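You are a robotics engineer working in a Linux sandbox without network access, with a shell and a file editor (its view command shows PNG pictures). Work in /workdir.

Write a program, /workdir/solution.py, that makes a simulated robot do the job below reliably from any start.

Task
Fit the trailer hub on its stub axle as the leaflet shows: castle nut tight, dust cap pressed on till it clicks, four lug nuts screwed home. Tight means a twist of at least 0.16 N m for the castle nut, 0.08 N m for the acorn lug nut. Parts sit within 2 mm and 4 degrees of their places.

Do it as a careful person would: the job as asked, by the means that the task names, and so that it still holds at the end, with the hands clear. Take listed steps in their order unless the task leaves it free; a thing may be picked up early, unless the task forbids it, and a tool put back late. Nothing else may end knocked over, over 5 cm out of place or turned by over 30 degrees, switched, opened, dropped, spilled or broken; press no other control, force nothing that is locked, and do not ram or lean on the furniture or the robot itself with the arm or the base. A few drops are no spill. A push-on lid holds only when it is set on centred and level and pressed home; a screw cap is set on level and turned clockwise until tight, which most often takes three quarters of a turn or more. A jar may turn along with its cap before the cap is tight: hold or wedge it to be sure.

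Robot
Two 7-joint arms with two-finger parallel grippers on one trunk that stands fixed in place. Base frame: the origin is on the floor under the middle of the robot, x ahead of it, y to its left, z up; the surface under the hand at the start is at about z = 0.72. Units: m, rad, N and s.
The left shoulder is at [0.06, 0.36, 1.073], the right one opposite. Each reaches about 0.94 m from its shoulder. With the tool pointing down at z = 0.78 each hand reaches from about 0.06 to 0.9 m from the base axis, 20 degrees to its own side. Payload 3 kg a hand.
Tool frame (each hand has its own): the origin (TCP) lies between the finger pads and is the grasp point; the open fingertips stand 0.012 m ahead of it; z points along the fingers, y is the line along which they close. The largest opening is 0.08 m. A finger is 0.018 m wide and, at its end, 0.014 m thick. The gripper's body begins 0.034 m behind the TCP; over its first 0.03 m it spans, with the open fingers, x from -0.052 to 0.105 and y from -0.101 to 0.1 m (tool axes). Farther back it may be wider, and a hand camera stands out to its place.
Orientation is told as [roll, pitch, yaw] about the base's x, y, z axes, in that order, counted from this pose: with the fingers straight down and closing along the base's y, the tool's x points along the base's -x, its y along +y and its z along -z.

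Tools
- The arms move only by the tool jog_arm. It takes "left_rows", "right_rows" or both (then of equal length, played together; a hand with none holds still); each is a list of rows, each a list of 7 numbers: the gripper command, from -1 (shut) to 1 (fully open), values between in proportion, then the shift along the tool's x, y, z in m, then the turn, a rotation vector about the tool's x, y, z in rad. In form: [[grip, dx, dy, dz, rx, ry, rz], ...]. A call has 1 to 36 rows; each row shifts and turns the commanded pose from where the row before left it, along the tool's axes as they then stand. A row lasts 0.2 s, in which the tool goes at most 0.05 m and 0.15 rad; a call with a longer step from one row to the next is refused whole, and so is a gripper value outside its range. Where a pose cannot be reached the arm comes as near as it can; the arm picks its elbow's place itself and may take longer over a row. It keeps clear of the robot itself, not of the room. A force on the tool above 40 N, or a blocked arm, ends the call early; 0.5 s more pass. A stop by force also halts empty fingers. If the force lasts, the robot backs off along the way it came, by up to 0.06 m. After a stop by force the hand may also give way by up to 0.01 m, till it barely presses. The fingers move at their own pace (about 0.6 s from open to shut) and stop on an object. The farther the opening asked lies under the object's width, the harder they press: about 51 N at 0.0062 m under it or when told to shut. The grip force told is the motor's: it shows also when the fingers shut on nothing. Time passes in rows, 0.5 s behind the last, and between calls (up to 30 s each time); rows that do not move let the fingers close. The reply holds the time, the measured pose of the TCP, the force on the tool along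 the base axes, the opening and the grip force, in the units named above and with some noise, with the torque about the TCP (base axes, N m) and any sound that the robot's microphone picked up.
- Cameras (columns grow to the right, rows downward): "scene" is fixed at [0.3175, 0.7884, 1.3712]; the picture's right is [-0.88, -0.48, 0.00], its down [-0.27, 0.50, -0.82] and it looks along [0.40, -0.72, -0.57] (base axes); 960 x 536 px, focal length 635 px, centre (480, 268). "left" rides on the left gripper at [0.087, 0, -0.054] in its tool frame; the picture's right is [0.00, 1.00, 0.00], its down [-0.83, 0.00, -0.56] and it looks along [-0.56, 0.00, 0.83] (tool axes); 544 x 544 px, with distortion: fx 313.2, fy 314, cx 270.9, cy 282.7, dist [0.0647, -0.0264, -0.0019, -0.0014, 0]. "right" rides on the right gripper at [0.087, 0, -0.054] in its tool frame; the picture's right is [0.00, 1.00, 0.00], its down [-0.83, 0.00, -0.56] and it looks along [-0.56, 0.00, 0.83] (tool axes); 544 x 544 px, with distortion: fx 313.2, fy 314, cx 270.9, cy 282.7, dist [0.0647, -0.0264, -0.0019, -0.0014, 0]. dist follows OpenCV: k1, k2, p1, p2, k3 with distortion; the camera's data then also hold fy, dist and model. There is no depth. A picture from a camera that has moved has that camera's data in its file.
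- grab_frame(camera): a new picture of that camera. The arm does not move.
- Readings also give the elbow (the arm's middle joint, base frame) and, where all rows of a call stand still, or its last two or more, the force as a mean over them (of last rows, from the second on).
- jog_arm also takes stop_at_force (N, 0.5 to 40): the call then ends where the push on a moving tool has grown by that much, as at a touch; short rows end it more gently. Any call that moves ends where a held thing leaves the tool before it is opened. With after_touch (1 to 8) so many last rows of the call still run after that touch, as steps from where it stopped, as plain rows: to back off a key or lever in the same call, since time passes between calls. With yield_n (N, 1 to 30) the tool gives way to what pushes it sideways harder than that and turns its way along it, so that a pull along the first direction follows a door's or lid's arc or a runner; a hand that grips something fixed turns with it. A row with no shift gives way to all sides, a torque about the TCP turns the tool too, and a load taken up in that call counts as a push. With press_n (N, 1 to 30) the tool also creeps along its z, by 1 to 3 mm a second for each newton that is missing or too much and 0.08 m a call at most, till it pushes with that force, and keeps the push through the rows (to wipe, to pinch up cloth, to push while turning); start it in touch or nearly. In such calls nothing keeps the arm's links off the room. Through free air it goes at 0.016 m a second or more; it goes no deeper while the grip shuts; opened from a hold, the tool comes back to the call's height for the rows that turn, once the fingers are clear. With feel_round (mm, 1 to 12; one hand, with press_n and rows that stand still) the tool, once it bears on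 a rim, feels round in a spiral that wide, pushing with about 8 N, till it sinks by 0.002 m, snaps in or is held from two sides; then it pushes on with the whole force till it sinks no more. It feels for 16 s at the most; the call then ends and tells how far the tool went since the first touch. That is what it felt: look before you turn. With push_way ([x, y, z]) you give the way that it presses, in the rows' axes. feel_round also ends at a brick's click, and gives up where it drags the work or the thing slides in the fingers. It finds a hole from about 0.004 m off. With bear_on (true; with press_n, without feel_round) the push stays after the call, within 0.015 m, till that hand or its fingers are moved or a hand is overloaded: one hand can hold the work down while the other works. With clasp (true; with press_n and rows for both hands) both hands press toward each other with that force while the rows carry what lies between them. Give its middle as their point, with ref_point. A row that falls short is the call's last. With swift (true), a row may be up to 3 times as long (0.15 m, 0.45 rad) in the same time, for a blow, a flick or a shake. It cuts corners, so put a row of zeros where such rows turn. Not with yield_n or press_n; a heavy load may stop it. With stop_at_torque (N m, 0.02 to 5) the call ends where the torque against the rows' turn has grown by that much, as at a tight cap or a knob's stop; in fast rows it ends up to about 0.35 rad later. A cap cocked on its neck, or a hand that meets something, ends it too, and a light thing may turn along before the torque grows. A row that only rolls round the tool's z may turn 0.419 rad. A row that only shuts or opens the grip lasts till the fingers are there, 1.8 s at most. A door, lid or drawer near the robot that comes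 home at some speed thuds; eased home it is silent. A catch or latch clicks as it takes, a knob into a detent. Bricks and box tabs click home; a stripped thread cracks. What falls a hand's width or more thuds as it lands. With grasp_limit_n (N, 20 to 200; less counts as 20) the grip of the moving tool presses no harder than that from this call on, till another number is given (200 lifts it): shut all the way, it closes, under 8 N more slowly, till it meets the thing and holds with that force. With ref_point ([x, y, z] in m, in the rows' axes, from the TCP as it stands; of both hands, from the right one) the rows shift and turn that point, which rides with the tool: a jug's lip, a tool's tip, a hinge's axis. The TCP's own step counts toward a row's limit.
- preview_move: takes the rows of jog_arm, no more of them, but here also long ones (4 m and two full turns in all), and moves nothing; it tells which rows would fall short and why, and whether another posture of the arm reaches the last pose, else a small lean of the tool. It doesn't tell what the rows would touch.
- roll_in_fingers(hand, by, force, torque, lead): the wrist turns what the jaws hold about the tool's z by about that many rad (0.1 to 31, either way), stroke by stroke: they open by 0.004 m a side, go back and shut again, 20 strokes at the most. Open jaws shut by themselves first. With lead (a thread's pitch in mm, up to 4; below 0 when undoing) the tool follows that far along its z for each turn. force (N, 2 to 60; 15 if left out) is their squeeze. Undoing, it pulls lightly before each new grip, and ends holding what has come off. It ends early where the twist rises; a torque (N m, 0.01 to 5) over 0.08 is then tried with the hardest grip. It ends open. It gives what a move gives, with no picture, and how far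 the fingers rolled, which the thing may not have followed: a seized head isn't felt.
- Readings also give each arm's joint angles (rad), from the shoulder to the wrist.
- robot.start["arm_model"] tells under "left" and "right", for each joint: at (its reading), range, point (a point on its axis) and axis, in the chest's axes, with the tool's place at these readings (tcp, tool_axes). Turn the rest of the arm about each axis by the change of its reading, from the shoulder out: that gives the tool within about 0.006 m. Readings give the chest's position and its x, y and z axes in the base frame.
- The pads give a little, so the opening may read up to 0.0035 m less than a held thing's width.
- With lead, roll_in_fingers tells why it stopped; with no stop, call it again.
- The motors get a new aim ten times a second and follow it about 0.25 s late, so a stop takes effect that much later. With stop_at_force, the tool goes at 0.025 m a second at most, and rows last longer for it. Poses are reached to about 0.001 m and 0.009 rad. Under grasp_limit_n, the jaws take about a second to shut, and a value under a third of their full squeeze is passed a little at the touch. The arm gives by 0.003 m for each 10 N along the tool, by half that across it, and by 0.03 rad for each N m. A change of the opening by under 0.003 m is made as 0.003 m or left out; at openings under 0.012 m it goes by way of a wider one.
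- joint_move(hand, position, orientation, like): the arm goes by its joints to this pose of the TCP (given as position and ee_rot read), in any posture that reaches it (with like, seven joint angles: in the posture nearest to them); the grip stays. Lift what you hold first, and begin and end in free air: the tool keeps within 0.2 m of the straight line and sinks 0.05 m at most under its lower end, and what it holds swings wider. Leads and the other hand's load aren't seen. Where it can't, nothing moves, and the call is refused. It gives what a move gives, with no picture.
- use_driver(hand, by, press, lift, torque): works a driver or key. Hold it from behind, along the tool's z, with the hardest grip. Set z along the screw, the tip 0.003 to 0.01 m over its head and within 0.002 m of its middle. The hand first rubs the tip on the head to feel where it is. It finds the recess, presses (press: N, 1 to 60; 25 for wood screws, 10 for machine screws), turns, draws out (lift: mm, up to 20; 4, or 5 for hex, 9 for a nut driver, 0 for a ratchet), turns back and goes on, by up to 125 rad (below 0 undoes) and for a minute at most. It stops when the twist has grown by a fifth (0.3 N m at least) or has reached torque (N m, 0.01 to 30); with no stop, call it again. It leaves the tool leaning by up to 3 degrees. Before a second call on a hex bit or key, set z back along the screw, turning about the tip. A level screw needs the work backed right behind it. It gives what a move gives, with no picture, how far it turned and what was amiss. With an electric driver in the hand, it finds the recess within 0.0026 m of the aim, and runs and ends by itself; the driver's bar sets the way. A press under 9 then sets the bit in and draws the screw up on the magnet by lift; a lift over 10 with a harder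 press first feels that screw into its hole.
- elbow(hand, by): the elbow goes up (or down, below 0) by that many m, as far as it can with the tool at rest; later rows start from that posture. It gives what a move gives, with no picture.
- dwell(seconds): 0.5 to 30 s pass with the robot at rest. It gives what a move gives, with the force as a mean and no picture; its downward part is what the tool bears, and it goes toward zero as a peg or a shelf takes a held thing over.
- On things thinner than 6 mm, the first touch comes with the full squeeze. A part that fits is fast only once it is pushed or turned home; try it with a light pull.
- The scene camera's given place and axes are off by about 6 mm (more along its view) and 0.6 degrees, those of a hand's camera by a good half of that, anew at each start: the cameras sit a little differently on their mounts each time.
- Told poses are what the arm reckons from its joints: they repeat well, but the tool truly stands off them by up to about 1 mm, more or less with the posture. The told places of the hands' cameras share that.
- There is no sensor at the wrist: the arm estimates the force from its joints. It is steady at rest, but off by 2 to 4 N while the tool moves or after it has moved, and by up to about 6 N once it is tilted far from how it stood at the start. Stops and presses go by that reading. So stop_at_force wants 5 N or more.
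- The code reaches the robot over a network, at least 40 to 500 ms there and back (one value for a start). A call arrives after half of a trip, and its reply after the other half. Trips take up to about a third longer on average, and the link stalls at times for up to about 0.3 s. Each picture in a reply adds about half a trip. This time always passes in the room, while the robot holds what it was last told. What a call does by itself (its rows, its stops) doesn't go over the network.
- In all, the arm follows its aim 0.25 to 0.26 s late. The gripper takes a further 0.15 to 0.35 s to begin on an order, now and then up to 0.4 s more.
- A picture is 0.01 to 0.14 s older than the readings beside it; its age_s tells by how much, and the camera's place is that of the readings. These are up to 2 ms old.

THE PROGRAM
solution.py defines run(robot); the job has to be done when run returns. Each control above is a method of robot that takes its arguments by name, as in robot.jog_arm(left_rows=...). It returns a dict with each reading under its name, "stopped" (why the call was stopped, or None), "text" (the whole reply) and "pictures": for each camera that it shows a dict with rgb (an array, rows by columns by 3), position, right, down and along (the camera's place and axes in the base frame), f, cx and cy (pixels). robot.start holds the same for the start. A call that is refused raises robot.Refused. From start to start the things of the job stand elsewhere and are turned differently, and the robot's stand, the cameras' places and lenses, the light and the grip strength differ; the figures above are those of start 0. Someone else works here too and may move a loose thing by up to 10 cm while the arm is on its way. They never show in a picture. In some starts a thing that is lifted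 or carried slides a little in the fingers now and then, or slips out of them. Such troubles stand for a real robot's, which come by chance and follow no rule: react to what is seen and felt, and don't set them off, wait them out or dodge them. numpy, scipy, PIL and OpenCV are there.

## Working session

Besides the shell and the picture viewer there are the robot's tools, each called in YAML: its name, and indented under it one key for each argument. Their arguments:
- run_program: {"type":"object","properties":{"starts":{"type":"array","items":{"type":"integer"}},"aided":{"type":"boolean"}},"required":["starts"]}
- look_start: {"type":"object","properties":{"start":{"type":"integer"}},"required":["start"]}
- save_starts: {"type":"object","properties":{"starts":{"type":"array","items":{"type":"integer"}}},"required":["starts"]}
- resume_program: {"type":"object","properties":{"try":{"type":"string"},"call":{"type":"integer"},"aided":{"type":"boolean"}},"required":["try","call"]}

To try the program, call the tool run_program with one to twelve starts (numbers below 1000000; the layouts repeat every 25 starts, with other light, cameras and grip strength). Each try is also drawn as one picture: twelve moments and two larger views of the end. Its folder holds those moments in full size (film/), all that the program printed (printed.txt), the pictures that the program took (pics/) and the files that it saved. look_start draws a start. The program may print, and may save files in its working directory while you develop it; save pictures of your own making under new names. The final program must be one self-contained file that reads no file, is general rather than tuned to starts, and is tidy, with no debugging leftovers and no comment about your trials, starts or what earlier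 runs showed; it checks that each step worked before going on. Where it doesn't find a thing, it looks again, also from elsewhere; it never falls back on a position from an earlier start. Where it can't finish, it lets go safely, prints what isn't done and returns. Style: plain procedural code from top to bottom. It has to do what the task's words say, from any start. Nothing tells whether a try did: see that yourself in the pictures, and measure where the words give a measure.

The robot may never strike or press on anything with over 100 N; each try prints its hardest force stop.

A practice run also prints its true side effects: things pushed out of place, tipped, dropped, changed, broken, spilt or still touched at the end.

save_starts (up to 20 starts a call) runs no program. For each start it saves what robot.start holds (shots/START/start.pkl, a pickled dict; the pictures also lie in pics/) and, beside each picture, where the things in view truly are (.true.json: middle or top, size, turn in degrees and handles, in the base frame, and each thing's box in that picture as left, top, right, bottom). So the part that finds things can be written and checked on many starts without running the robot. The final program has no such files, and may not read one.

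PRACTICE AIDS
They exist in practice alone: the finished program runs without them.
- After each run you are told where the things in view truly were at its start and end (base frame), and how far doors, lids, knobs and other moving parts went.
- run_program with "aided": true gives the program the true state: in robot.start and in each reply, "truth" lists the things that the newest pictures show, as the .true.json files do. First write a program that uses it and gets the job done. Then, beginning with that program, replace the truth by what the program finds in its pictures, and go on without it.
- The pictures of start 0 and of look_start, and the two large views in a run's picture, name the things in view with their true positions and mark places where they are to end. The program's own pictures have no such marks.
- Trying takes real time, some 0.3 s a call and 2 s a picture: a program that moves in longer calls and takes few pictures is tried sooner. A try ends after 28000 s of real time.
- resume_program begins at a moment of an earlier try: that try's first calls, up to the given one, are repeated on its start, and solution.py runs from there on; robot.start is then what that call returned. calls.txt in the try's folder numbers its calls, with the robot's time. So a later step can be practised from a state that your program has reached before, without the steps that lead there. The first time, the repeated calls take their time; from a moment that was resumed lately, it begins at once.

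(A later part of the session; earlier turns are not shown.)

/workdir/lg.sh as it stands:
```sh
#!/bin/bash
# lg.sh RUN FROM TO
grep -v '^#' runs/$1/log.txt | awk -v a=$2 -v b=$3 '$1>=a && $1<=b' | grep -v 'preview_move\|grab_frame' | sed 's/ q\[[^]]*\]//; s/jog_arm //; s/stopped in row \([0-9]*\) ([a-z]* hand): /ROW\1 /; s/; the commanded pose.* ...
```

```bash
cd /workdir; ls runs/030_start151/views | awk -F. '$1>368 && $1<430' | tr '\n' ' '; ls runs/030_start159/views | awk -F. '$1>124 && $1<160' | tr '\n' ' '; ls runs/030_start150/views | awk -F. '$1>90 && $1<260' | tr '\n' ' '; grep "upright seal" runs/030_start150/ev.txt
```

```text
0371.pkl 0374.pkl 0377.pkl 0380.pkl 0387.pkl 0390.pkl 0393.pkl 0396.pkl 0403.pkl 0406.pkl 0409.pkl 0412.pkl 0419.pkl 0422.pkl 0425.pkl 0428.pkl 0127.pkl 0130.pkl 0133.pkl 0136.pkl 0143.pkl 0146.pkl 0149.pkl 0152.pkl 0159.pkl 0092.pkl 0095.pkl 0098.pkl 0101.pkl 0104.pkl 0116.pkl 0119.pkl 0122.pkl 0125.pkl 0131.pkl 0134.pkl 0147.pkl 0150.pkl 0154.pkl 0157.pkl 0160.pkl 0163.pkl 0169.pkl 0180.pkl 0183.pkl 0187.pkl 0190.pkl 0193.pkl 0196.pkl 0204.pkl 0209.pkl 0212.pkl 0215.pkl 0218.pkl 0221.pkl 0224.pkl 0227.pkl 0230.pkl 0236.pkl 0247.pkl 0250.pkl 0254.pkl 0257.pkl 150 258s       upright seal fit[(-0.4,0.1,33.3) tilt0 dir126 sh0.41 sc512] yaw2 2 views  TRUE d(0.4,-0.1,-0.3) y-46 t0
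```

```bash
cd /workdir; python vw.py 0,0,35,45 030_start151:371,374,377,380 030_start159:127,130,136 030_start150:147
```

```text
(no output)
```

View /workdir/v/a.png

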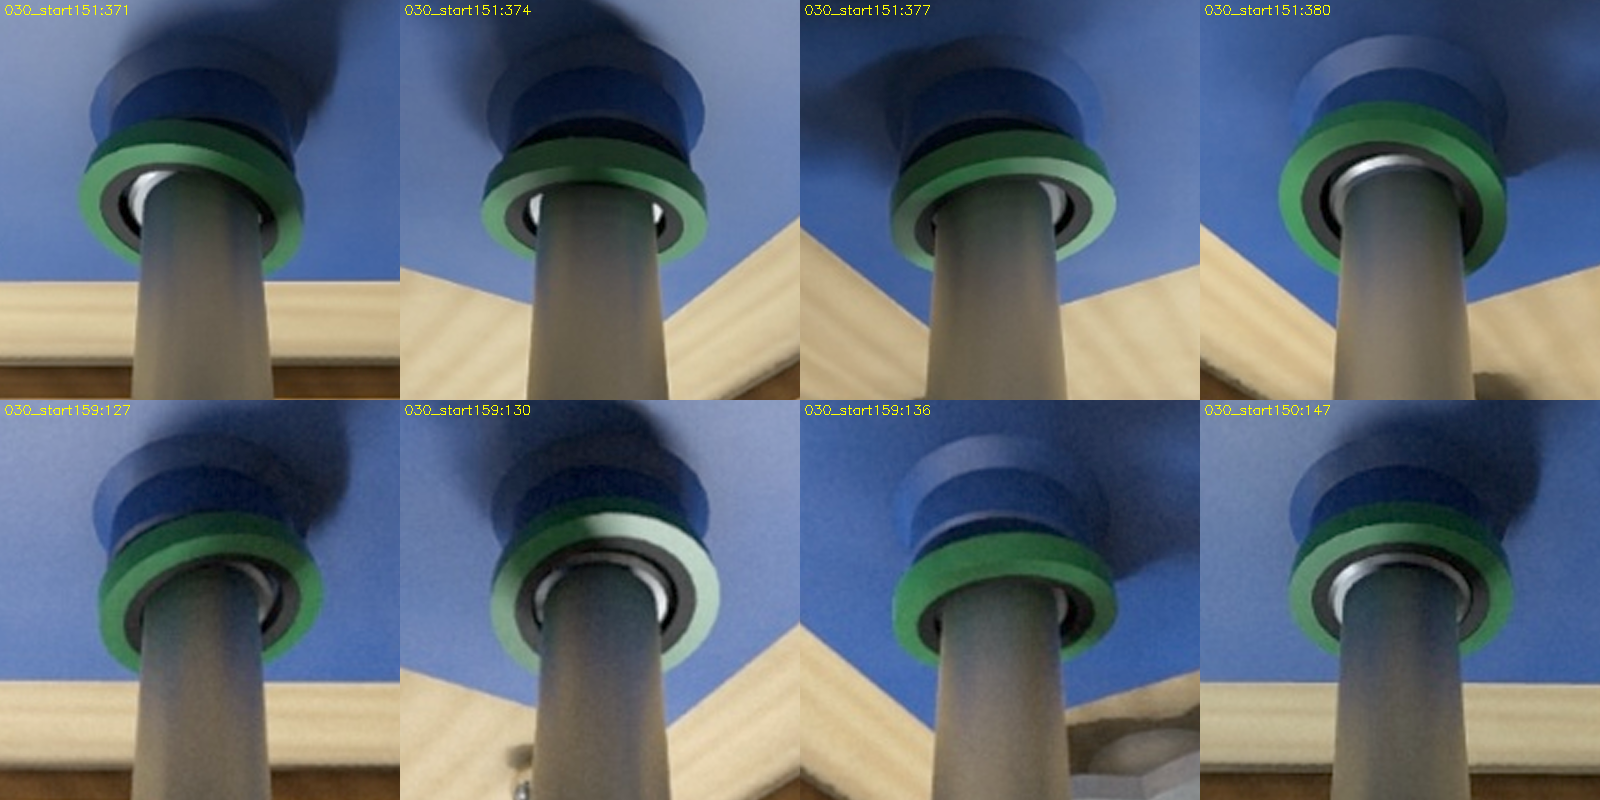

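```bash
cd /workdir; f(){ grep -v " stop \| way \|lacking\|carry_out\|> inspect\|< inspect\|> search\|< search\|> recover\|< recover" runs/030_start$1/ev.txt | awk -v pat="DROPPED $2" '$0~pat{p=1} p' | head -$3 | sed 's/  */ /g' | cut -c1-200; }; echo 153; f 153 seal 45
```

```text
153
140 255s DROPPED seal 4 of 14 (-77.4,47.5,71.2) TRUE d(-26.6,117.5,-60.2) y-71 t0
140 255s < bring_over L (0.0,0.0,141.0) 0.0000 = False 
140 255s < put_on_axle = False 
141 255s see_held seal False was (-0.1,0.0,2.7) up-0 fit (5.9,0.0,0.2) up-3 sh 0.05 0.04 0.04 0.06 0.05 0.03 0.04 sc-45 w42.2 TRUE in hand (25.4,117.6,60.5) t0
142 255s see_held seal False was (-0.1,0.0,2.7) up-0 fit (2.0,-0.0,-0.7) up4 sh 0.05 0.05 0.04 0.05 0.04 0.03 0.03 sc-52 w42.2 TRUE in hand (25.4,117.6,60.5) t0
156 272s found seal(-104.4,165.5,11.0) tilt0 dir-131 TRUE d(0.4,-0.5,0.0) y-71 t0
156 272s > fetch seal
165 284s close seal fit[(-104.3,165.0,11.2) tilt0 dir93 sh0.52 sc1198] 3 views TRUE d(0.3,0.0,-0.2) y-71 t0
165 284s > pick_up L seal(-104.3,165.0,11.0) tilt0 dir96 TRUE d(0.3,0.0,0.0) y-71 t0 [grasp[(-104.3,165.0,14.0) pitch-0 o66 c0.35] x6]
175 299s see_held seal False was (0.3,0.0,3.0) up-0 fit (1.8,0.0,3.9) up32 sh 0.03 0.01 0.00 0.03 0.01 0.06 0.01 sc-34 w42.1 TRUE in hand (-5.9,0.4,41.2) t18
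175 299s < pick_up = False 
176 299s see_held seal False was (0.3,0.0,3.0) up-0 fit (-1.2,0.0,1.7) up25 sh 0.02 0.03 0.03 0.03 0.02 0.03 0.02 sc-54 w42.1 TRUE in hand (-5.9,0.4,41.2) t18
177 299s see_held seal False was (0.3,0.0,3.0) up-0 fit (0.2,-0.0,1.5) up23 sh 0.02 0.02 0.00 0.03 0.01 0.03 0.01 sc-54 w42.1 TRUE in hand (-5.9,0.4,41.2) t18
191 319s found seal(-98.9,164.9,13.0) tilt17 dir0 TRUE d(-0.1,0.1,0.0) y-58 t18
200 330s close seal fit[(-98.8,164.7,12.4) tilt17 dir0 sh0.46 sc982] 3 views TRUE d(-0.2,0.3,0.6) y-58 t18
200 330s > pick_up L seal(-98.8,164.7,12.4) tilt17 dir0 TRUE d(-0.2,0.3,0.6) y-58 t18 [grasp[(-98.8,164.8,19.9) pitch5 o66 c0.53] x6]
210 342s see_held seal False was (-0.8,0.0,7.7) up12 fit (-1.9,0.0,9.9) up34 sh 0.02 0.02 0.04 0.02 0.06 0.08 0.03 sc-7 w41.7 TRUE in hand (-8.4,1.1,47.2) t23
210 342s < pick_up = False 
211 342s see_held seal False was (-0.8,0.0,7.7) up12 fit (-3.1,0.0,10.7) up34 sh 0.02 0.02 0.02 0.01 0.05 0.07 0.02 sc-9 w41.7 TRUE in hand (-8.4,1.1,47.2) t23
212 342s see_held seal False was (-0.8,0.0,7.7) up12 fit (-2.0,0.0,11.0) up30 sh 0.02 0.02 0.04 0.02 0.02 0.05 0.04 sc-38 w41.7 TRUE in hand (-8.4,1.1,47.2) t23
226 362s found seal(-95.0,165.0,12.2) tilt22 dir-1 TRUE d(0.0,-0.0,-0.2) y-48 t23
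235 374s close seal fit[(-95.2,164.5,11.8) tilt22 dir-1 sh0.40 sc818] 3 views TRUE d(0.2,0.5,0.2) y-48 t23
235 374s > pick_up L seal(-95.2,164.5,11.8) tilt22 dir-1 TRUE d(0.2,0.5,0.2) y-48 t23 [grasp[(-95.1,164.6,16.3) pitch10 o66 c0.75] x6]
245 387s see_held seal False was (-0.5,0.0,4.2) up12 fit (-3.4,-0.0,-1.6) up-12 sh 0.02 0.02 0.01 0.01 0.02 0.01 0.05 sc-63 w41.9 TRUE in hand (-6.0,1.7,43.7) t22
245 387s < pick_up = False 
246 387s see_held seal False was (-0.5,0.0,4.2) up12 fit (2.0,0.0,5.8) up25 sh 0.00 0.00 0.01 0.01 0.01 0.01 0.00 sc-69 w41.9 TRUE in hand (-6.0,1.7,43.7) t22
247 387s see_held seal False was (-0.5,0.0,4.2) up12 fit (-4.2,0.0,-4.3) up-14 sh 0.00 0.01 0.02 0.02 0.01 0.01 0.05 sc-61 w41.9 TRUE in hand (-6.0,1.7,43.7) t22
261 404s found seal(-97.0,166.3,11.9) tilt21 dir11 TRUE d(-0.0,-0.3,0.1) y-70 t22
270 415s close seal fit[(-97.0,166.3,12.2) tilt22 dir11 sh0.40 sc763] 3 views TRUE d(0.0,-0.3,-0.2) y-70 t22
270 415s > pick_up L seal(-97.0,166.3,12.2) tilt22 dir11 TRUE d(0.0,-0.3,-0.2) y-70 t22 [grasp[(-97.0,166.4,16.7) pitch10 o66 c0.85] x6]
280 430s see_held seal False was (-0.5,0.0,4.2) up12 fit (-5.8,0.0,9.8) up35 sh 0.01 0.01 0.03 0.01 0.02 0.12 0.02 sc6 w42.2 TRUE in hand (-6.6,1.3,44.0) t22
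280 430s < pick_up = False 
281 430s see_held seal False was (-0.5,0.0,4.2) up12 fit (-6.2,0.0,9.0) up33 sh 0.01 -0.01 -0.00 0.02 0.02 0.16 0.02 sc15 w42.2 TRUE in hand (-6.6,1.3,44.0) t22
282 430s see_held seal False was (-0.5,0.0,4.2) up12 fit (-0.7,0.0,5.0) up32 sh 0.01 0.02 0.02 0.02 0.04 0.03 0.01 sc-24 w42.2 TRUE in hand (-6.6,1.3,44.0) t22
296 449s found seal(-97.7,167.2,11.9) tilt21 dir14 TRUE d(-0.3,-0.2,0.1) y-86 t22
305 460s close seal fit[(-97.5,166.8,11.6) tilt22 dir14 sh0.47 sc988] 3 views TRUE d(-0.5,0.2,0.4) y-86 t22
305 460s > pick_up L seal(-97.5,166.8,11.6) tilt22 dir14 TRUE d(-0.5,0.2,0.4) y-86 t22 [grasp[(-97.5,167.5,19.1) pitch9 o66 c0.89] x6]
315 473s see_held seal False was (-0.9,0.0,7.5) up12 fit (-0.9,0.0,11.4) up29 sh 0.01 0.01 0.02 0.01 0.03 0.03 0.01 sc-54 w42.0 TRUE in hand (-7.3,4.2,45.5) t22
315 473s < pick_up = False 
316 473s see_held seal False was (-0.9,0.0,7.5) up12 fit (-1.1,0.0,9.5) up26 sh 0.01 0.02 0.03 0.01 0.03 0.03 0.01 sc-52 w42.0 TRUE in hand (-7.3,4.2,45.5) t22
317 473s see_held seal False was (-0.9,0.0,7.5) up12 fit (-1.4,0.0,10.9) up31 sh 0.02 0.03 0.03 0.00 0.03 0.03 0.01 sc-50 w42.0 TRUE in hand (-7.3,4.2,45.5) t22
331 489s found seal(-98.0,167.1,12.2) tilt22 dir15 TRUE d(0.0,-0.1,-0.2) y-105 t22
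340 500s close seal fit[(-97.6,166.8,12.1) tilt21 dir15 sh0.49 sc1064] 3 views TRUE d(-0.4,0.2,-0.1) y-105 t22
340 500s > pick_up L seal(-97.6,166.8,12.1) tilt21 dir15 TRUE d(-0.4,0.2,-0.1) y-105 t22 [grasp[(-97.6,166.9,18.1) pitch9 o66 c0.71] x6]
350 515s see_held seal False was (-1.4,-0.0,5.5) up12 fit (-1.2,0.0,5.5) up32 sh 0.01 0.02 0.04 0.02 0.02 0.04 0.01 sc-45 w41.8 TRUE in hand (-8.2,0.6,45.7) t22
```

```bash
cd /workdir; f(){ grep -v " stop \| way \|lacking\|carry_out\|> inspect\|< inspect\|> search\|< search\|> recover\|< recover" runs/030_start$1/ev.txt | awk -v pat="DROPPED $2" '$0~pat{p=1} p' | head -$3 | sed 's/  */ /g' | cut -c1-200; }; echo 154; f 154 outer 25; echo 157; f 157 seal 25; echo 161; f 161 washer 16; grep -h DROPPED runs/030_*/ev.txt | wc -l
```

```text
154
345 539s DROPPED outer bearing 8 of 10 (0.1,0.1,154.9) TRUE d(-102.1,-174.1,-138.9) y36 t25
345 539s < bring_over L (0.0,0.0,145.0) 0.0000 = False 
345 539s < put_on_axle = False 
359 555s found outer bearing(-53.3,-16.3,17.5) tilt162 dir13 TRUE d(53.3,16.3,26.5) y-27 t0
359 555s > fetch outer bearing
368 573s close outer bearing fit[(-55.1,-19.9,18.3) tilt152 dir40 sh0.06 sc-123] 3 views TRUE d(-46.9,-154.1,-2.3) y36 t25
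588 872s < fetch = False cpu23
588 872s < fit_on_axle = False cpu26
157
116 173s DROPPED seal 12 of 17 (-22.9,13.4,146.1) TRUE d(-34.1,25.6,-133.1) y-33 t0
116 173s < bring_over L (0.0,0.0,141.0) 0.0000 = False 
116 173s < put_on_axle = False 
117 173s see_held seal False was (-0.4,-0.0,3.0) up4 fit (-0.2,0.0,2.7) up33 sh -0.01 0.09 0.02 0.05 0.03 0.10 -0.03 sc2 w42.5 TRUE in hand (46.6,20.4,130.2) t0
118 173s see_held seal False was (-0.4,-0.0,3.0) up4 fit (0.9,-0.0,1.6) up34 sh 0.03 0.04 0.03 0.04 0.04 0.12 0.03 sc12 w42.5 TRUE in hand (46.6,20.4,130.2) t0
132 190s found seal(-56.7,38.6,13.0) tilt0 dir-151 TRUE d(-0.3,0.4,-0.0) y-33 t0
132 190s > fetch seal
141 202s close seal fit[(-56.9,38.0,12.6) tilt2 dir64 sh0.47 sc970] 3 views TRUE d(-0.1,1.0,0.4) y-33 t0
141 202s > pick_up L seal(-56.9,38.2,13.0) tilt0 dir64 TRUE d(-0.1,0.8,0.0) y-33 t0 [grasp[(-56.9,38.2,23.5) pitch-0 o66 c0.49] x6]
149 214s see_held seal True was (-0.2,0.0,10.5) up0 fit (1.2,0.0,8.4) up4 sh 0.44 0.43 0.44 0.44 0.44 0.43 0.24 sc365 w42.5 TRUE in hand (-0.2,0.0,10.1) t0
149 214s < pick_up = True 
149 214s < fetch = True 
149 214s > put_on_axle L
152 218s see_held seal False was (-0.2,0.0,10.5) up0 fit (-1.2,-0.0,9.2) up26 sh 0.02 0.01 0.01 0.00 0.01 0.06 -0.02 sc-32 w42.1 TRUE in hand (43.4,8.0,138.1) t0
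152 218s < bring_over L (0.0,0.0,141.0) 0.0000 = False 
152 218s < put_on_axle = False 
153 218s see_held seal False was (-0.2,0.0,10.5) up0 fit (-13.7,0.0,1.7) up6 sh -0.01 -0.01 -0.01 -0.00 0.07 0.05 -0.02 sc-25 w42.1 TRUE in hand (43.4,8.0,138.1) t0
154 218s see_held seal False was (-0.2,0.0,10.5) up0 fit (-12.9,0.0,2.2) up14 sh -0.01 -0.01 -0.01 -0.00 0.06 0.06 -0.02 sc-35 w42.1 TRUE in hand (43.4,8.0,138.1) t0
168 234s found seal(-45.3,8.5,13.0) tilt0 dir-133 TRUE d(0.3,-0.5,-0.0) y34 t0
168 234s > fetch seal
177 246s close seal fit[(-45.2,8.1,13.2) tilt0 dir-21 sh0.44 sc909] 3 views TRUE d(0.2,-0.1,-0.2) y34 t0
177 246s > pick_up L seal(-45.2,8.1,13.0) tilt0 dir-21 TRUE d(0.2,-0.1,0.0) y34 t0 [grasp[(-51.2,8.6,23.5) pitch-0 o66 c1.13] x6]
180 254s < pick_up = False 
189 266s close seal fit[(-45.2,8.0,13.2) tilt0 dir104 sh0.44 sc907] 3 views TRUE d(0.2,-0.0,-0.2) y34 t0
189 266s > pick_up L seal(-45.2,8.0,13.0) tilt0 dir0 TRUE d(0.2,-0.0,0.0) y34 t0 [grasp[(-48.2,8.3,23.5) pitch-0 o66 c1.07] x6]
161
433 626s DROPPED washer 6 of 11 (-150.2,-16.3,57.7) TRUE d(18.2,-86.7,-20.7) y-89 t0
433 626s < set_down = False 
657 928s < fetch = False cpu15
657 928s < fit_on_axle = False cpu15
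18
```

```bash
cd /workdir; ls runs/030_start161 runs/030_start161/film | head -40 | tr '\n' ' '; grep -v " stop \| way \|carry_out" runs/030_start157/ev.txt | sed 's/  */ /g' | awk '$1>=177' | sed -n '1,14p;$p' | cut -c1-200; grep -c "pick_up = False" <(sed 's/  */ /g' runs/030_start157/ev.txt); ./lg.sh 030_start157 177 181; sed -n 1,60p src/f_fit.py
```

```text
runs/030_start161: calls.txt ck_239.pkl ck_309.pkl ck_378.pkl ck_411.pkl ck_93.pkl ev.txt film film.png log.txt pics printed.txt solution.py views  runs/030_start161/film: 00_0s.png 01_39s.png 02_76s.png 03_115s.png 04_198s.png 05_274s.png 06_331s.png 07_439s.png 08_591s.png 09_698s.png 10_817s.png 11_937s.png 177 246s close seal fit[(-45.2,8.1,13.2) tilt0 dir-21 sh0.44 sc909] 3 views TRUE d(0.2,-0.1,-0.2) y34 t0
177 246s < inspect = seal(-45.2,8.1,13.0) tilt0 dir-21 TRUE d(0.2,-0.1,0.0) y34 t0 
177 246s > pick_up L seal(-45.2,8.1,13.0) tilt0 dir-21 TRUE d(0.2,-0.1,0.0) y34 t0 [grasp[(-51.2,8.6,23.5) pitch-0 o66 c1.13] x6]
180 254s < pick_up = False 
180 254s > recover L
180 254s < recover = None 
180 254s > inspect L seal(-45.2,8.1,13.0) tilt0 dir-21 TRUE d(0.2,-0.1,0.0) y34 t0
189 266s close seal fit[(-45.2,8.0,13.2) tilt0 dir104 sh0.44 sc907] 3 views TRUE d(0.2,-0.0,-0.2) y34 t0
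189 266s < inspect = seal(-45.2,8.0,13.0) tilt0 dir0 TRUE d(0.2,-0.0,0.0) y34 t0 
189 266s > pick_up L seal(-45.2,8.0,13.0) tilt0 dir0 TRUE d(0.2,-0.0,0.0) y34 t0 [grasp[(-48.2,8.3,23.5) pitch-0 o66 c1.07] x6]
192 274s < pick_up = False 
192 274s > recover L
192 274s < recover = None 
192 274s > inspect L seal(-45.2,8.0,13.0) tilt0 dir0 TRUE d(0.2,-0.0,0.0) y34 t0
312 469s < fit_on_axle = False cpu46
12
179 254.8 l n=29  p[0.7136,0.1288,0.7958] r[-0.002,0.002,3.056] F[0.2,0.9,0.7] T[-0.14,-0.13,-0.02] w0.0659 g0.1  


# ---------------------------------------------------------------- fitting shapes to pictures

BLURS = (0.8, 1.7, 3.4)
CHANCE_SHARE = 0.1


def add_edges(view, place, axes, width):
    """Give a view its thin edges, each with a strength and a direction, and the mask of what can be seen."""
    brightness = float(np.median(view.rgb[136:408, 136:408].max(2)))
    image = np.sqrt((cv2.GaussianBlur(view.rgb.astype(np.float32), (0, 0), 0.9) + 8) / (brightness + 8))
    view.light = np.uint8(np.minimum(100 * image.max(2) ** 2, 255))
    slope_x, slope_y = (cv2.Sobel(image, cv2.CV_32F, *order, scale=1 / 8) for order in ((1, 0), (0, 1)))
    xx, yy, xy = ((a * b).mean(2) for a, b in ((slope_x, slope_x), (slope_y, slope_y), (slope_x, slope_y)))
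    direction, slope = 0.5 * np.arctan2(2 * xy, xx - yy), np.sqrt(np.hypot(xx - yy, 2 * xy))
    rows, columns = np.indices(slope.shape, dtype=np.float32)
    sides = [cv2.remap(slope, columns + way * np.cos(direction), rows + way * np.sin(direction),
                       cv2.INTER_LINEAR, borderMode=cv2.BORDER_REPLICATE) for way in (-1, 1)]
    view.direction = np.float16(direction)
    view.strength = np.float16((slope >= np.maximum(*sides)) * slope ** 2 / (slope ** 2 + 0.014 ** 2))
    view.open = cv2.erode(view.picture["filled"], np.ones((9, 9), np.uint8))
    view.open[-20:] = 0
    for points in FINGER_BLOCKS:
        for side in (1, -1):
            hide(view, placed((points + [0, width / 2, 0]) * [1, side, 1], place, axes))


def hide(view, points):
    """Leave out of a view what lies within the outline of the points."""
    cv2.fillConvexPoly(view.open, cv2.convexHull(np.int32(project(view, points).clip(-2000, 2000))), 0)
    view.fields = {}


def edge_field(view, level):
    """The edges, blurred, as harmonics of their direction round 128; a clear straight edge gives about 100."""
    if level not in view.fields:
        strength, direction = np.float32(view.strength) * view.open, np.float32(view.direction)
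        field = np.dstack([strength * wave(order * direction) for order in (2, 4) for wave in (np.cos, np.sin)])
        field = cv2.GaussianBlur(field, (0, 0), BLURS[level]) * 251 * BLURS[level]
        view.fields[level] = np.uint8(np.clip(field + 128.5, 0, 255))
    return view.fields[level]


def outline(shape, pose, view, most):
    """Points of the shape that show as edges in the view, their lengths in pixels and their harmonics."""
    eye = (view.place - pose[0]) @ pose[1]
    facing = shape.normals @ eye > shape.offsets
    chosen = np.flatnonzero(facing.any(0) & (shape.sharp | ~facing.all(0)))
    stride = len(chosen) // most + 1
    chosen = chosen[::stride]
    lifted = shape.points[chosen] + 1.5 * shape.cell * unit(shape.normals[:, chosen].sum(0))
    march = lifted[:, None] + unit(eye - lifted)[:, None] * (shape.radius * np.linspace(0.1, 1.3, 16) ** 2)[:, None]
    cells = np.clip(march / shape.cell + len(shape.voxels) / 2, 0, len(shape.voxels) - 1).astype(int)
    chosen = chosen[~shape.voxels[cells[..., 2], cells[..., 1], cells[..., 0]].any(1)]
    points = shape.points[chosen]
    pixels, ends = project(view, placed(np.array([points, points + shape.steps[chosen]]), *pose))
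    step = (ends - pixels).clip(-50, 50)
    across = np.arctan2(step[:, 0], -step[:, 1])
    harmonics = np.stack([wave(order * across) for order in (2, 4) for wave in (np.cos, np.sin)], -1)
```

```bash
cd /workdir; for r in runs/030*; do echo "$(basename $r): $(sed 's/  */ /g' $r/ev.txt | grep -A2 '> pick_up L seal' | grep 'see_held\|> pick' | awk '/pick_up/{printf "%s %s ", $5,$6; next} {printf "%s(%s %s) | ", $5,$(NF-1),$NF}' | cut -c1-330)"; done; sed -n 60,102p src/f_fit.py; ls exp; cat exp/seal3.py 2>/dev/null | tail -40
```

```text
030_start150: L seal(-105.3,165.2,11.0) True((-0.5,0.0,2.2) t0) | 
030_start151: L seal(-105.5,165.3,11.0) True((-1.6,0.2,4.4) t1) | 
030_start153: L seal(-105.0,164.6,11.0) True((-0.7,1.4,4.5) t1) | L seal(-104.3,165.0,11.0) L seal(-98.8,164.7,12.4) L seal(-95.2,164.5,11.8) L seal(-97.0,166.3,12.2) L seal(-97.5,166.8,11.6) L seal(-97.6,166.8,12.1) L seal(-97.2,166.7,11.8) False((-7.2,-0.2,48.5) t22) | L seal(-96.7,163.3,12.2) L seal(-97.1,165.3,12.0) L seal(-97.2,164.7,11.
030_start154: L seal(-105.2,165.2,11.0) L seal(-98.3,61.3,15.8) True((3.4,-0.1,8.2) t32) | 
030_start157: L seal(-105.4,165.1,11.0) L seal(-56.9,38.2,13.0) True((-0.2,0.0,10.1) t0) | L seal(-45.2,8.1,13.0) L seal(-45.2,8.0,13.0) L seal(-45.1,7.9,13.0) L seal(-45.1,7.9,13.0) L seal(-45.3,8.1,13.0) L seal(-45.1,8.2,13.0) L seal(-45.1,8.1,13.0) L seal(-45.1,8.1,13.0) L seal(-45.2,8.2,13.0) L seal(-45.2,8.0,13.0) L seal(-45.2,8.1,13.0) 
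030_start159: L seal(-104.8,165.1,11.0) True((0.1,0.9,3.9) t3) | 
030_start160: L seal(-104.8,164.8,11.0) L seal(-45.0,29.1,13.0) True((-0.7,-0.4,9.7) t0) | 
030_start161: L seal(-105.3,165.2,11.0) L seal(-105.4,165.1,11.0) L seal(-104.9,165.3,11.0) True((-0.2,0.4,4.6) t2) | L seal(-26.9,62.6,13.0) True((-0.8,-0.1,10.6) t180) | 
    harmonics = np.stack([wave(order * across) for order in (2, 4) for wave in (np.cos, np.sin)], -1)
    return points, np.float32(stride * np.linalg.norm(step, axis=1)), np.float32(harmonics)


def support(shape, pose, views, level, places, axes, most=1000):
    """For many poses near one: how many pixels of the shape's outline lie on edges, and how many can be seen.

    Edges that all run one way count for little: they belong to the board or the rail.
    """
    found, whole = np.zeros(len(places)), np.ones(len(places))
    for view in views:
        points, lengths, harmonics = outline(shape, pose, view, most)
        rays = (np.float32(view.matrix.T @ axes) @ np.float32(points.T)
                + np.float32((places - view.place) @ view.matrix)[..., None])
        pixels = [rays[:, 0] / np.maximum(rays[:, 2], 1e-4), rays[:, 1] / np.maximum(rays[:, 2], 1e-4)]
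        far = np.linalg.norm(view.place - pose[0]) > 6 * shape.radius + 0.13
        values = cv2.remap(edge_field(view, max(level - far, 0)), *pixels, cv2.INTER_LINEAR, borderValue=[128] * 4)
        on_edges = np.clip(np.einsum("pnk,nk->pn", np.float32(values) - 128, harmonics) / 200, -0.3, 1) * lengths
        found += on_edges.sum(1) - 0.8 * np.linalg.norm(on_edges @ harmonics[:, :2], axis=1)
        whole += cv2.remap(view.open, *pixels, cv2.INTER_NEAREST) @ lengths
    return found, whole


def refine(shape, pose, views, reach, swing, levels=(2, 2, 1, 1, 1, 0, 0, 0, 0), frame=np.eye(3)):
    """Move a pose onto the edges, by about reach along the frame's axes and about swing round them."""
    spread = np.diag(np.r_[np.broadcast_to(reach, 3), np.broadcast_to(swing, 3)])
    mean, scatter, best = np.zeros(6), np.eye(6), pose

    def poses_of(steps):
        change = steps @ spread
        return pose[0] + change[..., :3] @ frame.T, turn(change[..., 3:] @ frame.T) @ pose[1]

    for level in levels:
        draws = CHANCE.standard_normal((60, 6)) @ np.linalg.cholesky(scatter).T
        steps = mean + np.concatenate([draws, -draws])
        found, whole = support(shape, best, views, level, *poses_of(steps))
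        merit = (found - CHANCE_SHARE * whole) / whole.mean() - 0.002 * np.sum(steps ** 2, 1)
        elite = steps[np.argsort(-merit)[:12]]
        scatter = 0.75 * (elite - mean).T @ (elite - mean) / len(elite) + 0.12 * scatter
        mean = elite.mean(0)
        best = poses_of(mean)
    (found,), (whole,) = support(shape, best, views, levels[-1], best[0][None], best[1][None])
    return SimpleNamespace(pose=best, share=found / whole, score=found - CHANCE_SHARE * whole)
cur.py
drop.py
e1.py
e2.py
e3.py
e30.py
e31.py
e4.py
flip.py
main.py
seal.py
seal2.py
upto_hub.py
```

```bash
cd /workdir; for r in runs/030*; do echo "$(basename $r): $(sed 's/  */ /g' $r/ev.txt | awk '/> pick_up L seal/{p=$6 " " $7; s=1} s&&/see_held/{printf "%s->%s %s %s | ", p,$5,$(NF-1),$NF; s=0} /DROPPED seal/{printf "DROP "}' | sed 's/seal//g' | cut -c1-420)"; done; cat exp/seal2.py | tail -32; for r in runs/02[678]*; do echo $r; cat $r/printed.txt | head -c 700; echo; done
```

```text
030_start150: (-105.3,165.2,11.0) tilt0->True (-0.5,0.0,2.2) t0 | 
030_start151: (-105.5,165.3,11.0) tilt0->True (-1.6,0.2,4.4) t1 | 
030_start153: (-105.0,164.6,11.0) tilt0->True (-0.7,1.4,4.5) t1 | DROP (-104.3,165.0,11.0) tilt0->False (-5.9,0.4,41.2) t18 | (-98.8,164.7,12.4) tilt17->False (-8.4,1.1,47.2) t23 | (-95.2,164.5,11.8) tilt22->False (-6.0,1.7,43.7) t22 | (-97.0,166.3,12.2) tilt22->False (-6.6,1.3,44.0) t22 | (-97.5,166.8,11.6) tilt22->False (-7.3,4.2,45.5) t22 | (-97.6,166.8,12.1) tilt21->False (-8.2,0.6,45.7) t22 | (-97.2,166.7,11.8) tilt22->False 
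030_start154: (-105.2,165.2,11.0) tilt0->True (-1.5,0.2,2.1) t1 | DROP (-98.3,61.3,15.8) tilt32->True (3.4,-0.1,8.2) t32 | 
030_start157: (-105.4,165.1,11.0) tilt0->True (-0.4,-0.1,3.4) t2 | DROP (-56.9,38.2,13.0) tilt0->True (-0.2,0.0,10.1) t0 | 
030_start159: (-104.8,165.1,11.0) tilt0->True (0.1,0.9,3.9) t3 | 
030_start160: (-104.8,164.8,11.0) tilt0->True (-1.0,-0.9,4.3) t2 | DROP (-45.0,29.1,13.0) tilt0->True (-0.7,-0.4,9.7) t0 | 
030_start161: (-105.3,165.2,11.0) tilt0->False (-0.1,-0.5,42.7) t0 | (-105.4,165.1,11.0) tilt0->False (-0.8,-0.2,42.9) t0 | (-104.9,165.3,11.0) tilt0->True (-0.2,0.4,4.6) t2 | DROP (-26.9,62.6,13.0) tilt0->True (-0.8,-0.1,10.6) t180 | 
    peg=on_peg('seal')[0]; A=attitude(-30*DEG); out=[]
    V=[(43,0),(43,60),(47,0),(36,0)]
    def slide():
        p,t=T('seal'); d=(p-arm.place)@arm.axes*1000
        return ('%.0f'%d[2] if abs(d[0])<2.5 else '%.0f/x%.0f'%(d[2],d[0]))+(' t%d'%t if t>4 else '')+' w%.1f'%(arm.width*1000),np.linalg.norm(d)<15
    def go(p,A,**k):
        for _ in range(3):
            if move(arm,p,A,**k) or 'left the tool' not in arm.stopped: break
    res={v:[] for v in V}; N=7
    for i in range(N+1):
        first,tw=V[i%4]; arm.opening=72*MM; A=attitude(-10*DEG); B=attitude((-10-tw)*DEG)
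        go(peg+0.043*UP,A); p,t=T('seal')
        for y in (-60,-10,-60,-10):
            if np.linalg.norm(p-peg)<2*MM and t<3 or np.linalg.norm(p-peg)>12*MM: break
            go(peg+0.043*UP,attitude(y*DEG)); go(peg+0.003*UP,None,step=10*MM,stop_at_force=7); set_fingers(arm,49*MM); set_fingers(arm,72*MM); go(peg+0.043*UP,None); p,t=T('seal')
        if np.linalg.norm(p-peg)>3*MM or t>4: print('lost',p,t); break
        arm.opening=62*MM; go(peg+0.043*UP,A)
        go(peg+0.003*UP,A,step=10*MM,stop_at_force=7); set_fingers(arm,first*MM,grasp_limit_n=200); r=[]
        L=[]; y0=true('seal',peg+arm.origin)['yaw']
        for k in range(7):
            if k: go(peg+(0.003+0.002*k)*UP,attitude((-10-tw*k/6)*DEG))
            p,t=T('seal'); L.append('%.0f:%.0f%s y%.0f w%.1f g%.0f F%.0f'%((arm.place[2]-peg[2]-0.003)*1000,(p[2]-peg[2])*1000,' t%d'%t if t>2 else '',true('seal',peg+arm.origin)['yaw']-y0,arm.width*1000,DEV.last['left_grip_force'],arm.force[2]))
        go(peg+0.043*UP,B,step=15*MM); print(first,tw,'|'.join(L),'=>',slide()[0])
        s,ok=slide(); r.append(s)
        if 0:
            go(peg+0.14*UP,attitude(0.),step=30*MM); go(peg+0.08*UP,A,step=30*MM); go(peg+0.043*UP,A,step=30*MM); s,ok=slide(); r.append(s.split(' w')[0])
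        res[first,tw].append('>'.join(r))
        if 0:
            p,t=T('seal'); d=arm.aim[0]-p; go(peg+0.16*UP,A); go(0.145*UP+d*UP,attitude(0.)); p,t=T('seal'); go(arm.aim[0]-p+0.117*UP,None,step=5*MM,stop_at_force=6); print(T('seal'),end=' '); let_go(arm); print('dropped',T('seal')); break
        if ok:
            p,t=T('seal'); go(arm.aim[0]+peg-p+6.5*MM*UP,A,step=10*MM,stop_at_force=6)
        set_fingers(arm,62*MM)
runs/026_start131
46/None | w49.0 | 43 w46.4 | 43 w46.4
46/40 | w49.0 | 42 t21 w40.0 | 42 t21 w40.0
lost [-0.109  0.158  0.012] 21

runs/026_start133
46/None | w49.1 | 8 w44.6 | 9 w44.6 | 9 w44.5
46/40 | w49.1 | 41 t7 w39.8 | 43 w39.8
42/None | w48.8 | 42 w42.5 | 42 w42.5
48/38 | w49.4 | 8 w37.6 | 8 w37.6 | 8 w37.6
38/None | w48.8 | 41 t8 w38.8 | 41 t6 w38.8
lost [-0.105  0.163  0.013] 6

runs/026_start141
46/None | w49.1 | 9 w45.5 | 9 w45.5 | 9 w45.5
46/40 | w49.1 | 9 w39.0 | 9 w39.0 | 8 w39.0
42/None | w48.6 | 2 w41.1 | 2 w41.1 | 2 w41.1
48/38 | w49.7 | 42 t19 w39.0 | 42 t19 w39.0
lost [-0.104  0.17   0.012] 19

runs/027_start131
lost [-0.105  0.165  0.014] 8
(43, 50) 43 w42.5 | 4 w42.5>4 | 4 w41.8>4
(40, 50) 4 w38.2>4 | 43 w40.3 | 9 w40.3>11
(46, 50) 43 w46.1 | 43 w44.3
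(43, 25) 3 w41.8>4 | 4 w41.8>5

runs/027_start133
(array([0.   , 0.   , 0.117]), 1) dropped (array([0.   , 0.   , 0.033]), 0)
(43, 50) 5 w41.7>6 | 7 w41.9>43 | 43 w43.2 | 5 w42.3>7
(40, 50) -0 t8 w38.8>-0 t8 | 9 w40.3>9 | 4 w38.4>3
(46, 50) 4 w44.4>5 | 4 w45.1>4 | 40 t8 w45.7
(43, 25) 4 w40.8>4 | 42 w43.3 | 4 w42.2>5

runs/027_start141
(43, 50) 5 w42.4>5 | 4 w42.4>4 | 5 w42.6>6 | 7 w42.9>43
(40, 50) 2 w38.7>3 | 4 w39.0>4 | 3 w39.5>3
(46, 50) 8 w45.5>9 | 5 w45.8>5 | 4 w45.5>4
(43, 25) 5 w42.1>5 | 6 w42.9>6 | 2 w42.4>3

runs/028_start131
43 0 1:0 y0 w47.9 g54 F2|2:2 y0 w43.6 g30 F0|2:2 y0 w42.8 g51 F-5|2:3 y0 w42.8 g51 F-10|9:3 t9 y5 w45.7 g17 F-1|10:3 t9 y5 w47.2 g39 F-1|12:4 t8 y5 w42.5 g2 F-0 => 41/x4 t11 w41.0
43 60 0:1 y0 w47.5 g42 F1|2:2 y-7 w43.9 g23 F-2|3:4 t5 y-5 w44.6 g19 F-4|6:6 y-13 w41.4 g2 F-1|8:8 y-23 w41.4 g2 F-0|10:10 y-33 w41.4 g2 F-0|12:12 y-43 w41.4 g2 F-1 => 3 w41.4
47 0 0:0 y0 w49.0 g20 F0|2:2 y0 w48.6 g14 F0|4:0 y1 w49.0 g19 F-0|5:1 y1 w49.0 g19 F-1|8:2 y2 w48.6 g17 F-1|10:3 t3 y2 w47.2 g7 F-1|11:1 t3 y5 w47.2 g0 F-0 => 43 w47.2
36 0 -0:0 y0 w47.9 g55 F0|2:2 y0 w43.2 g40 F-0|2:2 y0 w42.8 g53 F-4|3:4 t4 y2 w42.8 g53 F-7|5:5 y4 w39.2 g32 F-9|5:5 y4 w39.2 g32 F-14|5:5 y4 w39.2 g32 F-18 => 41/x5 t14 w35.6

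runs/028_start133
43 0 0:0 y0 w48.1 g40 F-0|2:2 y0 w44.2 g10 F-0|2:2 y0 w44.3 g10 F-7|5:5 y1 w42.3 g2 F-1|8:8 y1 w42.3 g1 F-1|10:10 y1 w42.3 g1 F-1|12:12 y1 w42.3 g1 F-1 => 3 w42.3
43 60 0:0 y0 w48.1 g41 F-0|2:2 y-6 w46.0 g20 F0|3:3 y-10 w45.3 g18 F-2|6:5 y-13 w41.4 g2 F0|8:6 y-24 w41.4 g2 F0|10:8 y-34 w41.4 g2 F0|12:10 y-44 w41.4 g1 F-0 => 4 w41.4
47 0 0:0 y0 w49.1 g16 F1|2:2 y-1 w47.5 g9 F-0|4:0 y0 w49.2 g14 F0|6:2 y-1 w47.2 g6 F0|8:3 y-1 w46.7 g4 F-0|9:4 t3 y-2 w45.9 g1 F-2|12:6 y-2 w45.9 g0 F-1 => 10 w45.9
lost [-0.055  0.142  0.003] 0
```

```bash
cd /workdir; diff exp/main.py exp/seal2.py | head -20 | cut -c1-220; cat dev.py | cut -c1-200; ls runs/030_start153/*.pkl; ./lg.sh 030_start153 165 177; ./lg.sh 030_start153 235 246
```

```text
1,113d0
< # ---- dev harness round the real program
< import functools as _ft, traceback as _tb, copy as _copy
< EV=SimpleNamespace(f=None,depth=0,job=None,n=0,At=None)
< LIMIT=2000
< def ev(*a):
<     global LIMIT
<     if _time.time()-DEV.t0>LIMIT: LIMIT=1e9; raise RuntimeError('time limit')
<     line=f"{DEV.calls} {int(DEV.clock)}s "+'  '*EV.depth+' '.join(str(x) for x in a); EV.f.write(line+'\n'); dlog(line)
< def mm(p): return '('+','.join('%.1f'%(x*1000) for x in p)+')'
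< def pstr(pose):
<     z=pose[1][:,2]; return mm(pose[0])+' tilt%.0f dir%.0f'%(np.degrees(np.arccos(np.clip(z[2],-1,1))),np.degrees(np.arctan2(z[1],z[0])))
< def tr(kind,place,arm=None):
<     if not DEV.truth or EV.At is None: return ''
<     t=true({'inner bearing':'bearing','outer bearing':'bearing','hub':'alloy'}.get(kind,kind.split()[0]),place+EV.At)
<     if t and arm: return f" TRUE in hand {mm((np.array(t['centre'])-EV.At-arm.place)@arm.axes)} t{t['tilt']:.0f}"
<     return f" TRUE d{mm(np.array(t['centre'])-EV.At-place)} y{t['yaw']:.0f} t{t['tilt']:.0f}" if t else ' TRUE -'
< def desc(x):
<     if isinstance(x,SimpleNamespace):
<         if hasattr(x,'todo'): return ''
# appended to experiments only
import time as _time, pickle as _pickle, os as _os
np.set_printoptions(precision=4,suppress=True,linewidth=220)
DEV=SimpleNamespace(calls=0,truth=[],clock=0,t0=_time.time(),log=None,pics=0)
class Spy:
    def __init__(s,robot):
        s.r=robot; s.start=robot.start; s.Refused=robot.Refused; DEV.log=open('log.txt','w',buffering=1); s.note(robot.start)
    def note(s,q):
        t=q.get('truth')
        if t: DEV.truth=t['things'] if isinstance(t,dict) else t
    def __getattr__(s,n):
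        def f(**k):
            q=getattr(s.r,n)(**k); DEV.calls+=1; s.note(q)
            h='right' if 'right_rows' in k or k.get('hand')=='right' else 'left'
            if 'clock' in q and h+'_position' in q:
                DEV.clock=q['clock']; DEV.last=q
                ex=[l for l in q['text'].split('\n') if not l.startswith(('stops so far','left_','right_','clock','chest','left joints allow','right joints allow','stopped'))]
                DEV.log.write(f"{DEV.calls} {q['clock']} {n} {h[0]} n={len(k.get(h+'_rows',[]))} { {a:b for a,b in k.items() if 'rows' not in a and a!='hand'} or ''} p{q[h+'_position']} r{q[h+'_ee_rot
            else: DEV.log.write(f"{DEV.calls} {n} {k.get('camera','')} {q['text'][:300] if n=='preview_move' else ''}\n")
            return q
        return f
def dlog(*a): DEV.log.write('# '+' '.join(str(x) for x in a)+'\n')
def dprint(*a): print(DEV.calls,int(DEV.clock),*a); dlog(*a)
def true(name,near):
    L=[t for t in DEV.truth if name in t['name']]
    return min(L,key=lambda t:np.linalg.norm(np.array(t['centre'])-near)) if L else None
def tstr(name,near):
    t=true(name,near); return f"{name} {t['centre']} y{t['yaw']} t{t['tilt']}" if t else name+' -'
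runs/030_start153/ck_115.pkl
167 288.4 l n=12  p[0.7105,0.2856,0.7857] r[-0.003,0.004,-0.735] F[0.9,0.9,-0.8] T[-0.08,-0.02,-0.03] w0.066 g0.1  
169 291.3 l n=4 {'force': 7} p[0.7109,0.2855,0.746] r[-0.004,0.003,-0.733] F[-1.0,0.2,-0.8] T[-0.11,-0.18,-0.1] w0.066 g0.1  
170 293.4 l n=1 {'lim': 200} p[0.7108,0.2855,0.746] r[-0.004,0.003,-0.733] F[-0.6,-0.2,-0.9] T[-0.1,-0.11,-0.11] w0.0486 g56.9  
171 296.0 l n=7  p[0.7115,0.2866,0.7532] r[-0.007,0.002,-0.03] F[1.6,-0.5,-1.3] T[-0.08,0.04,-0.14] w0.0513 g0.0 ROW7 the held thing left the tool
172 297.0 l n=1  p[0.7103,0.2861,0.7532] r[-0.007,0.002,-0.031] F[0.2,-0.7,-0.2] T[0.02,-0.1,-0.06] w0.0484 g58.2  
173 298.2 l n=3  p[0.71,0.2863,0.7775] r[0.002,-0.003,-0.031] F[-0.1,0.4,-1.7] T[-0.13,-0.05,-0.11] w0.0421 g0.0 ROW3 the held thing left the tool
174 299.2 l n=1  p[0.7102,0.2859,0.7862] r[-0.002,0.002,-0.032] F[-0.3,0.0,-0.8] T[-0.02,-0.08,-0.02] w0.0421 g0.1  
237 378.0 l n=10  p[0.7199,0.2865,0.7883] r[-0.024,0.178,-0.075] F[0.3,0.8,-0.8] T[-0.1,0.14,-0.05] w0.0657 g0.1  
239 380.8 l n=5 {'force': 7} p[0.7202,0.2855,0.748] r[-0.024,0.178,-0.075] F[-0.8,1.1,-0.7] T[-0.12,-0.12,-0.01] w0.0657 g0.2  
240 382.8 l n=1 {'lim': 200} p[0.7202,0.2854,0.7481] r[-0.024,0.178,-0.075] F[0.0,-0.2,-1.9] T[0.09,0.04,0.0] w0.048 g57.4  
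241 384.1 l n=5  p[0.7198,0.2855,0.7535] r[-0.025,0.176,-0.321] F[-1.4,0.7,-2.4] T[-0.07,-0.13,-0.03] w0.0417 g0.8 ROW4 the held thing left the tool
242 385.5 l n=2  p[0.7199,0.2861,0.7552] r[-0.025,0.178,-0.421] F[0.1,0.2,-1.9] T[-0.11,0.02,-0.05] w0.0436 g27.7 ROW2 the held thing left the tool
243 386.5 l n=3  p[0.7197,0.2858,0.7769] r[-0.025,0.176,-0.421] F[-1.0,-0.4,-1.8] T[-0.15,-0.07,-0.03] w0.0416 g1.6 ROW3 the held thing left the tool
244 387.5 l n=1  p[0.7195,0.2857,0.7881] r[-0.025,0.178,-0.421] F[-1.1,0.7,-1.4] T[-0.13,0.0,0.06] w0.0419 g0.0  
```

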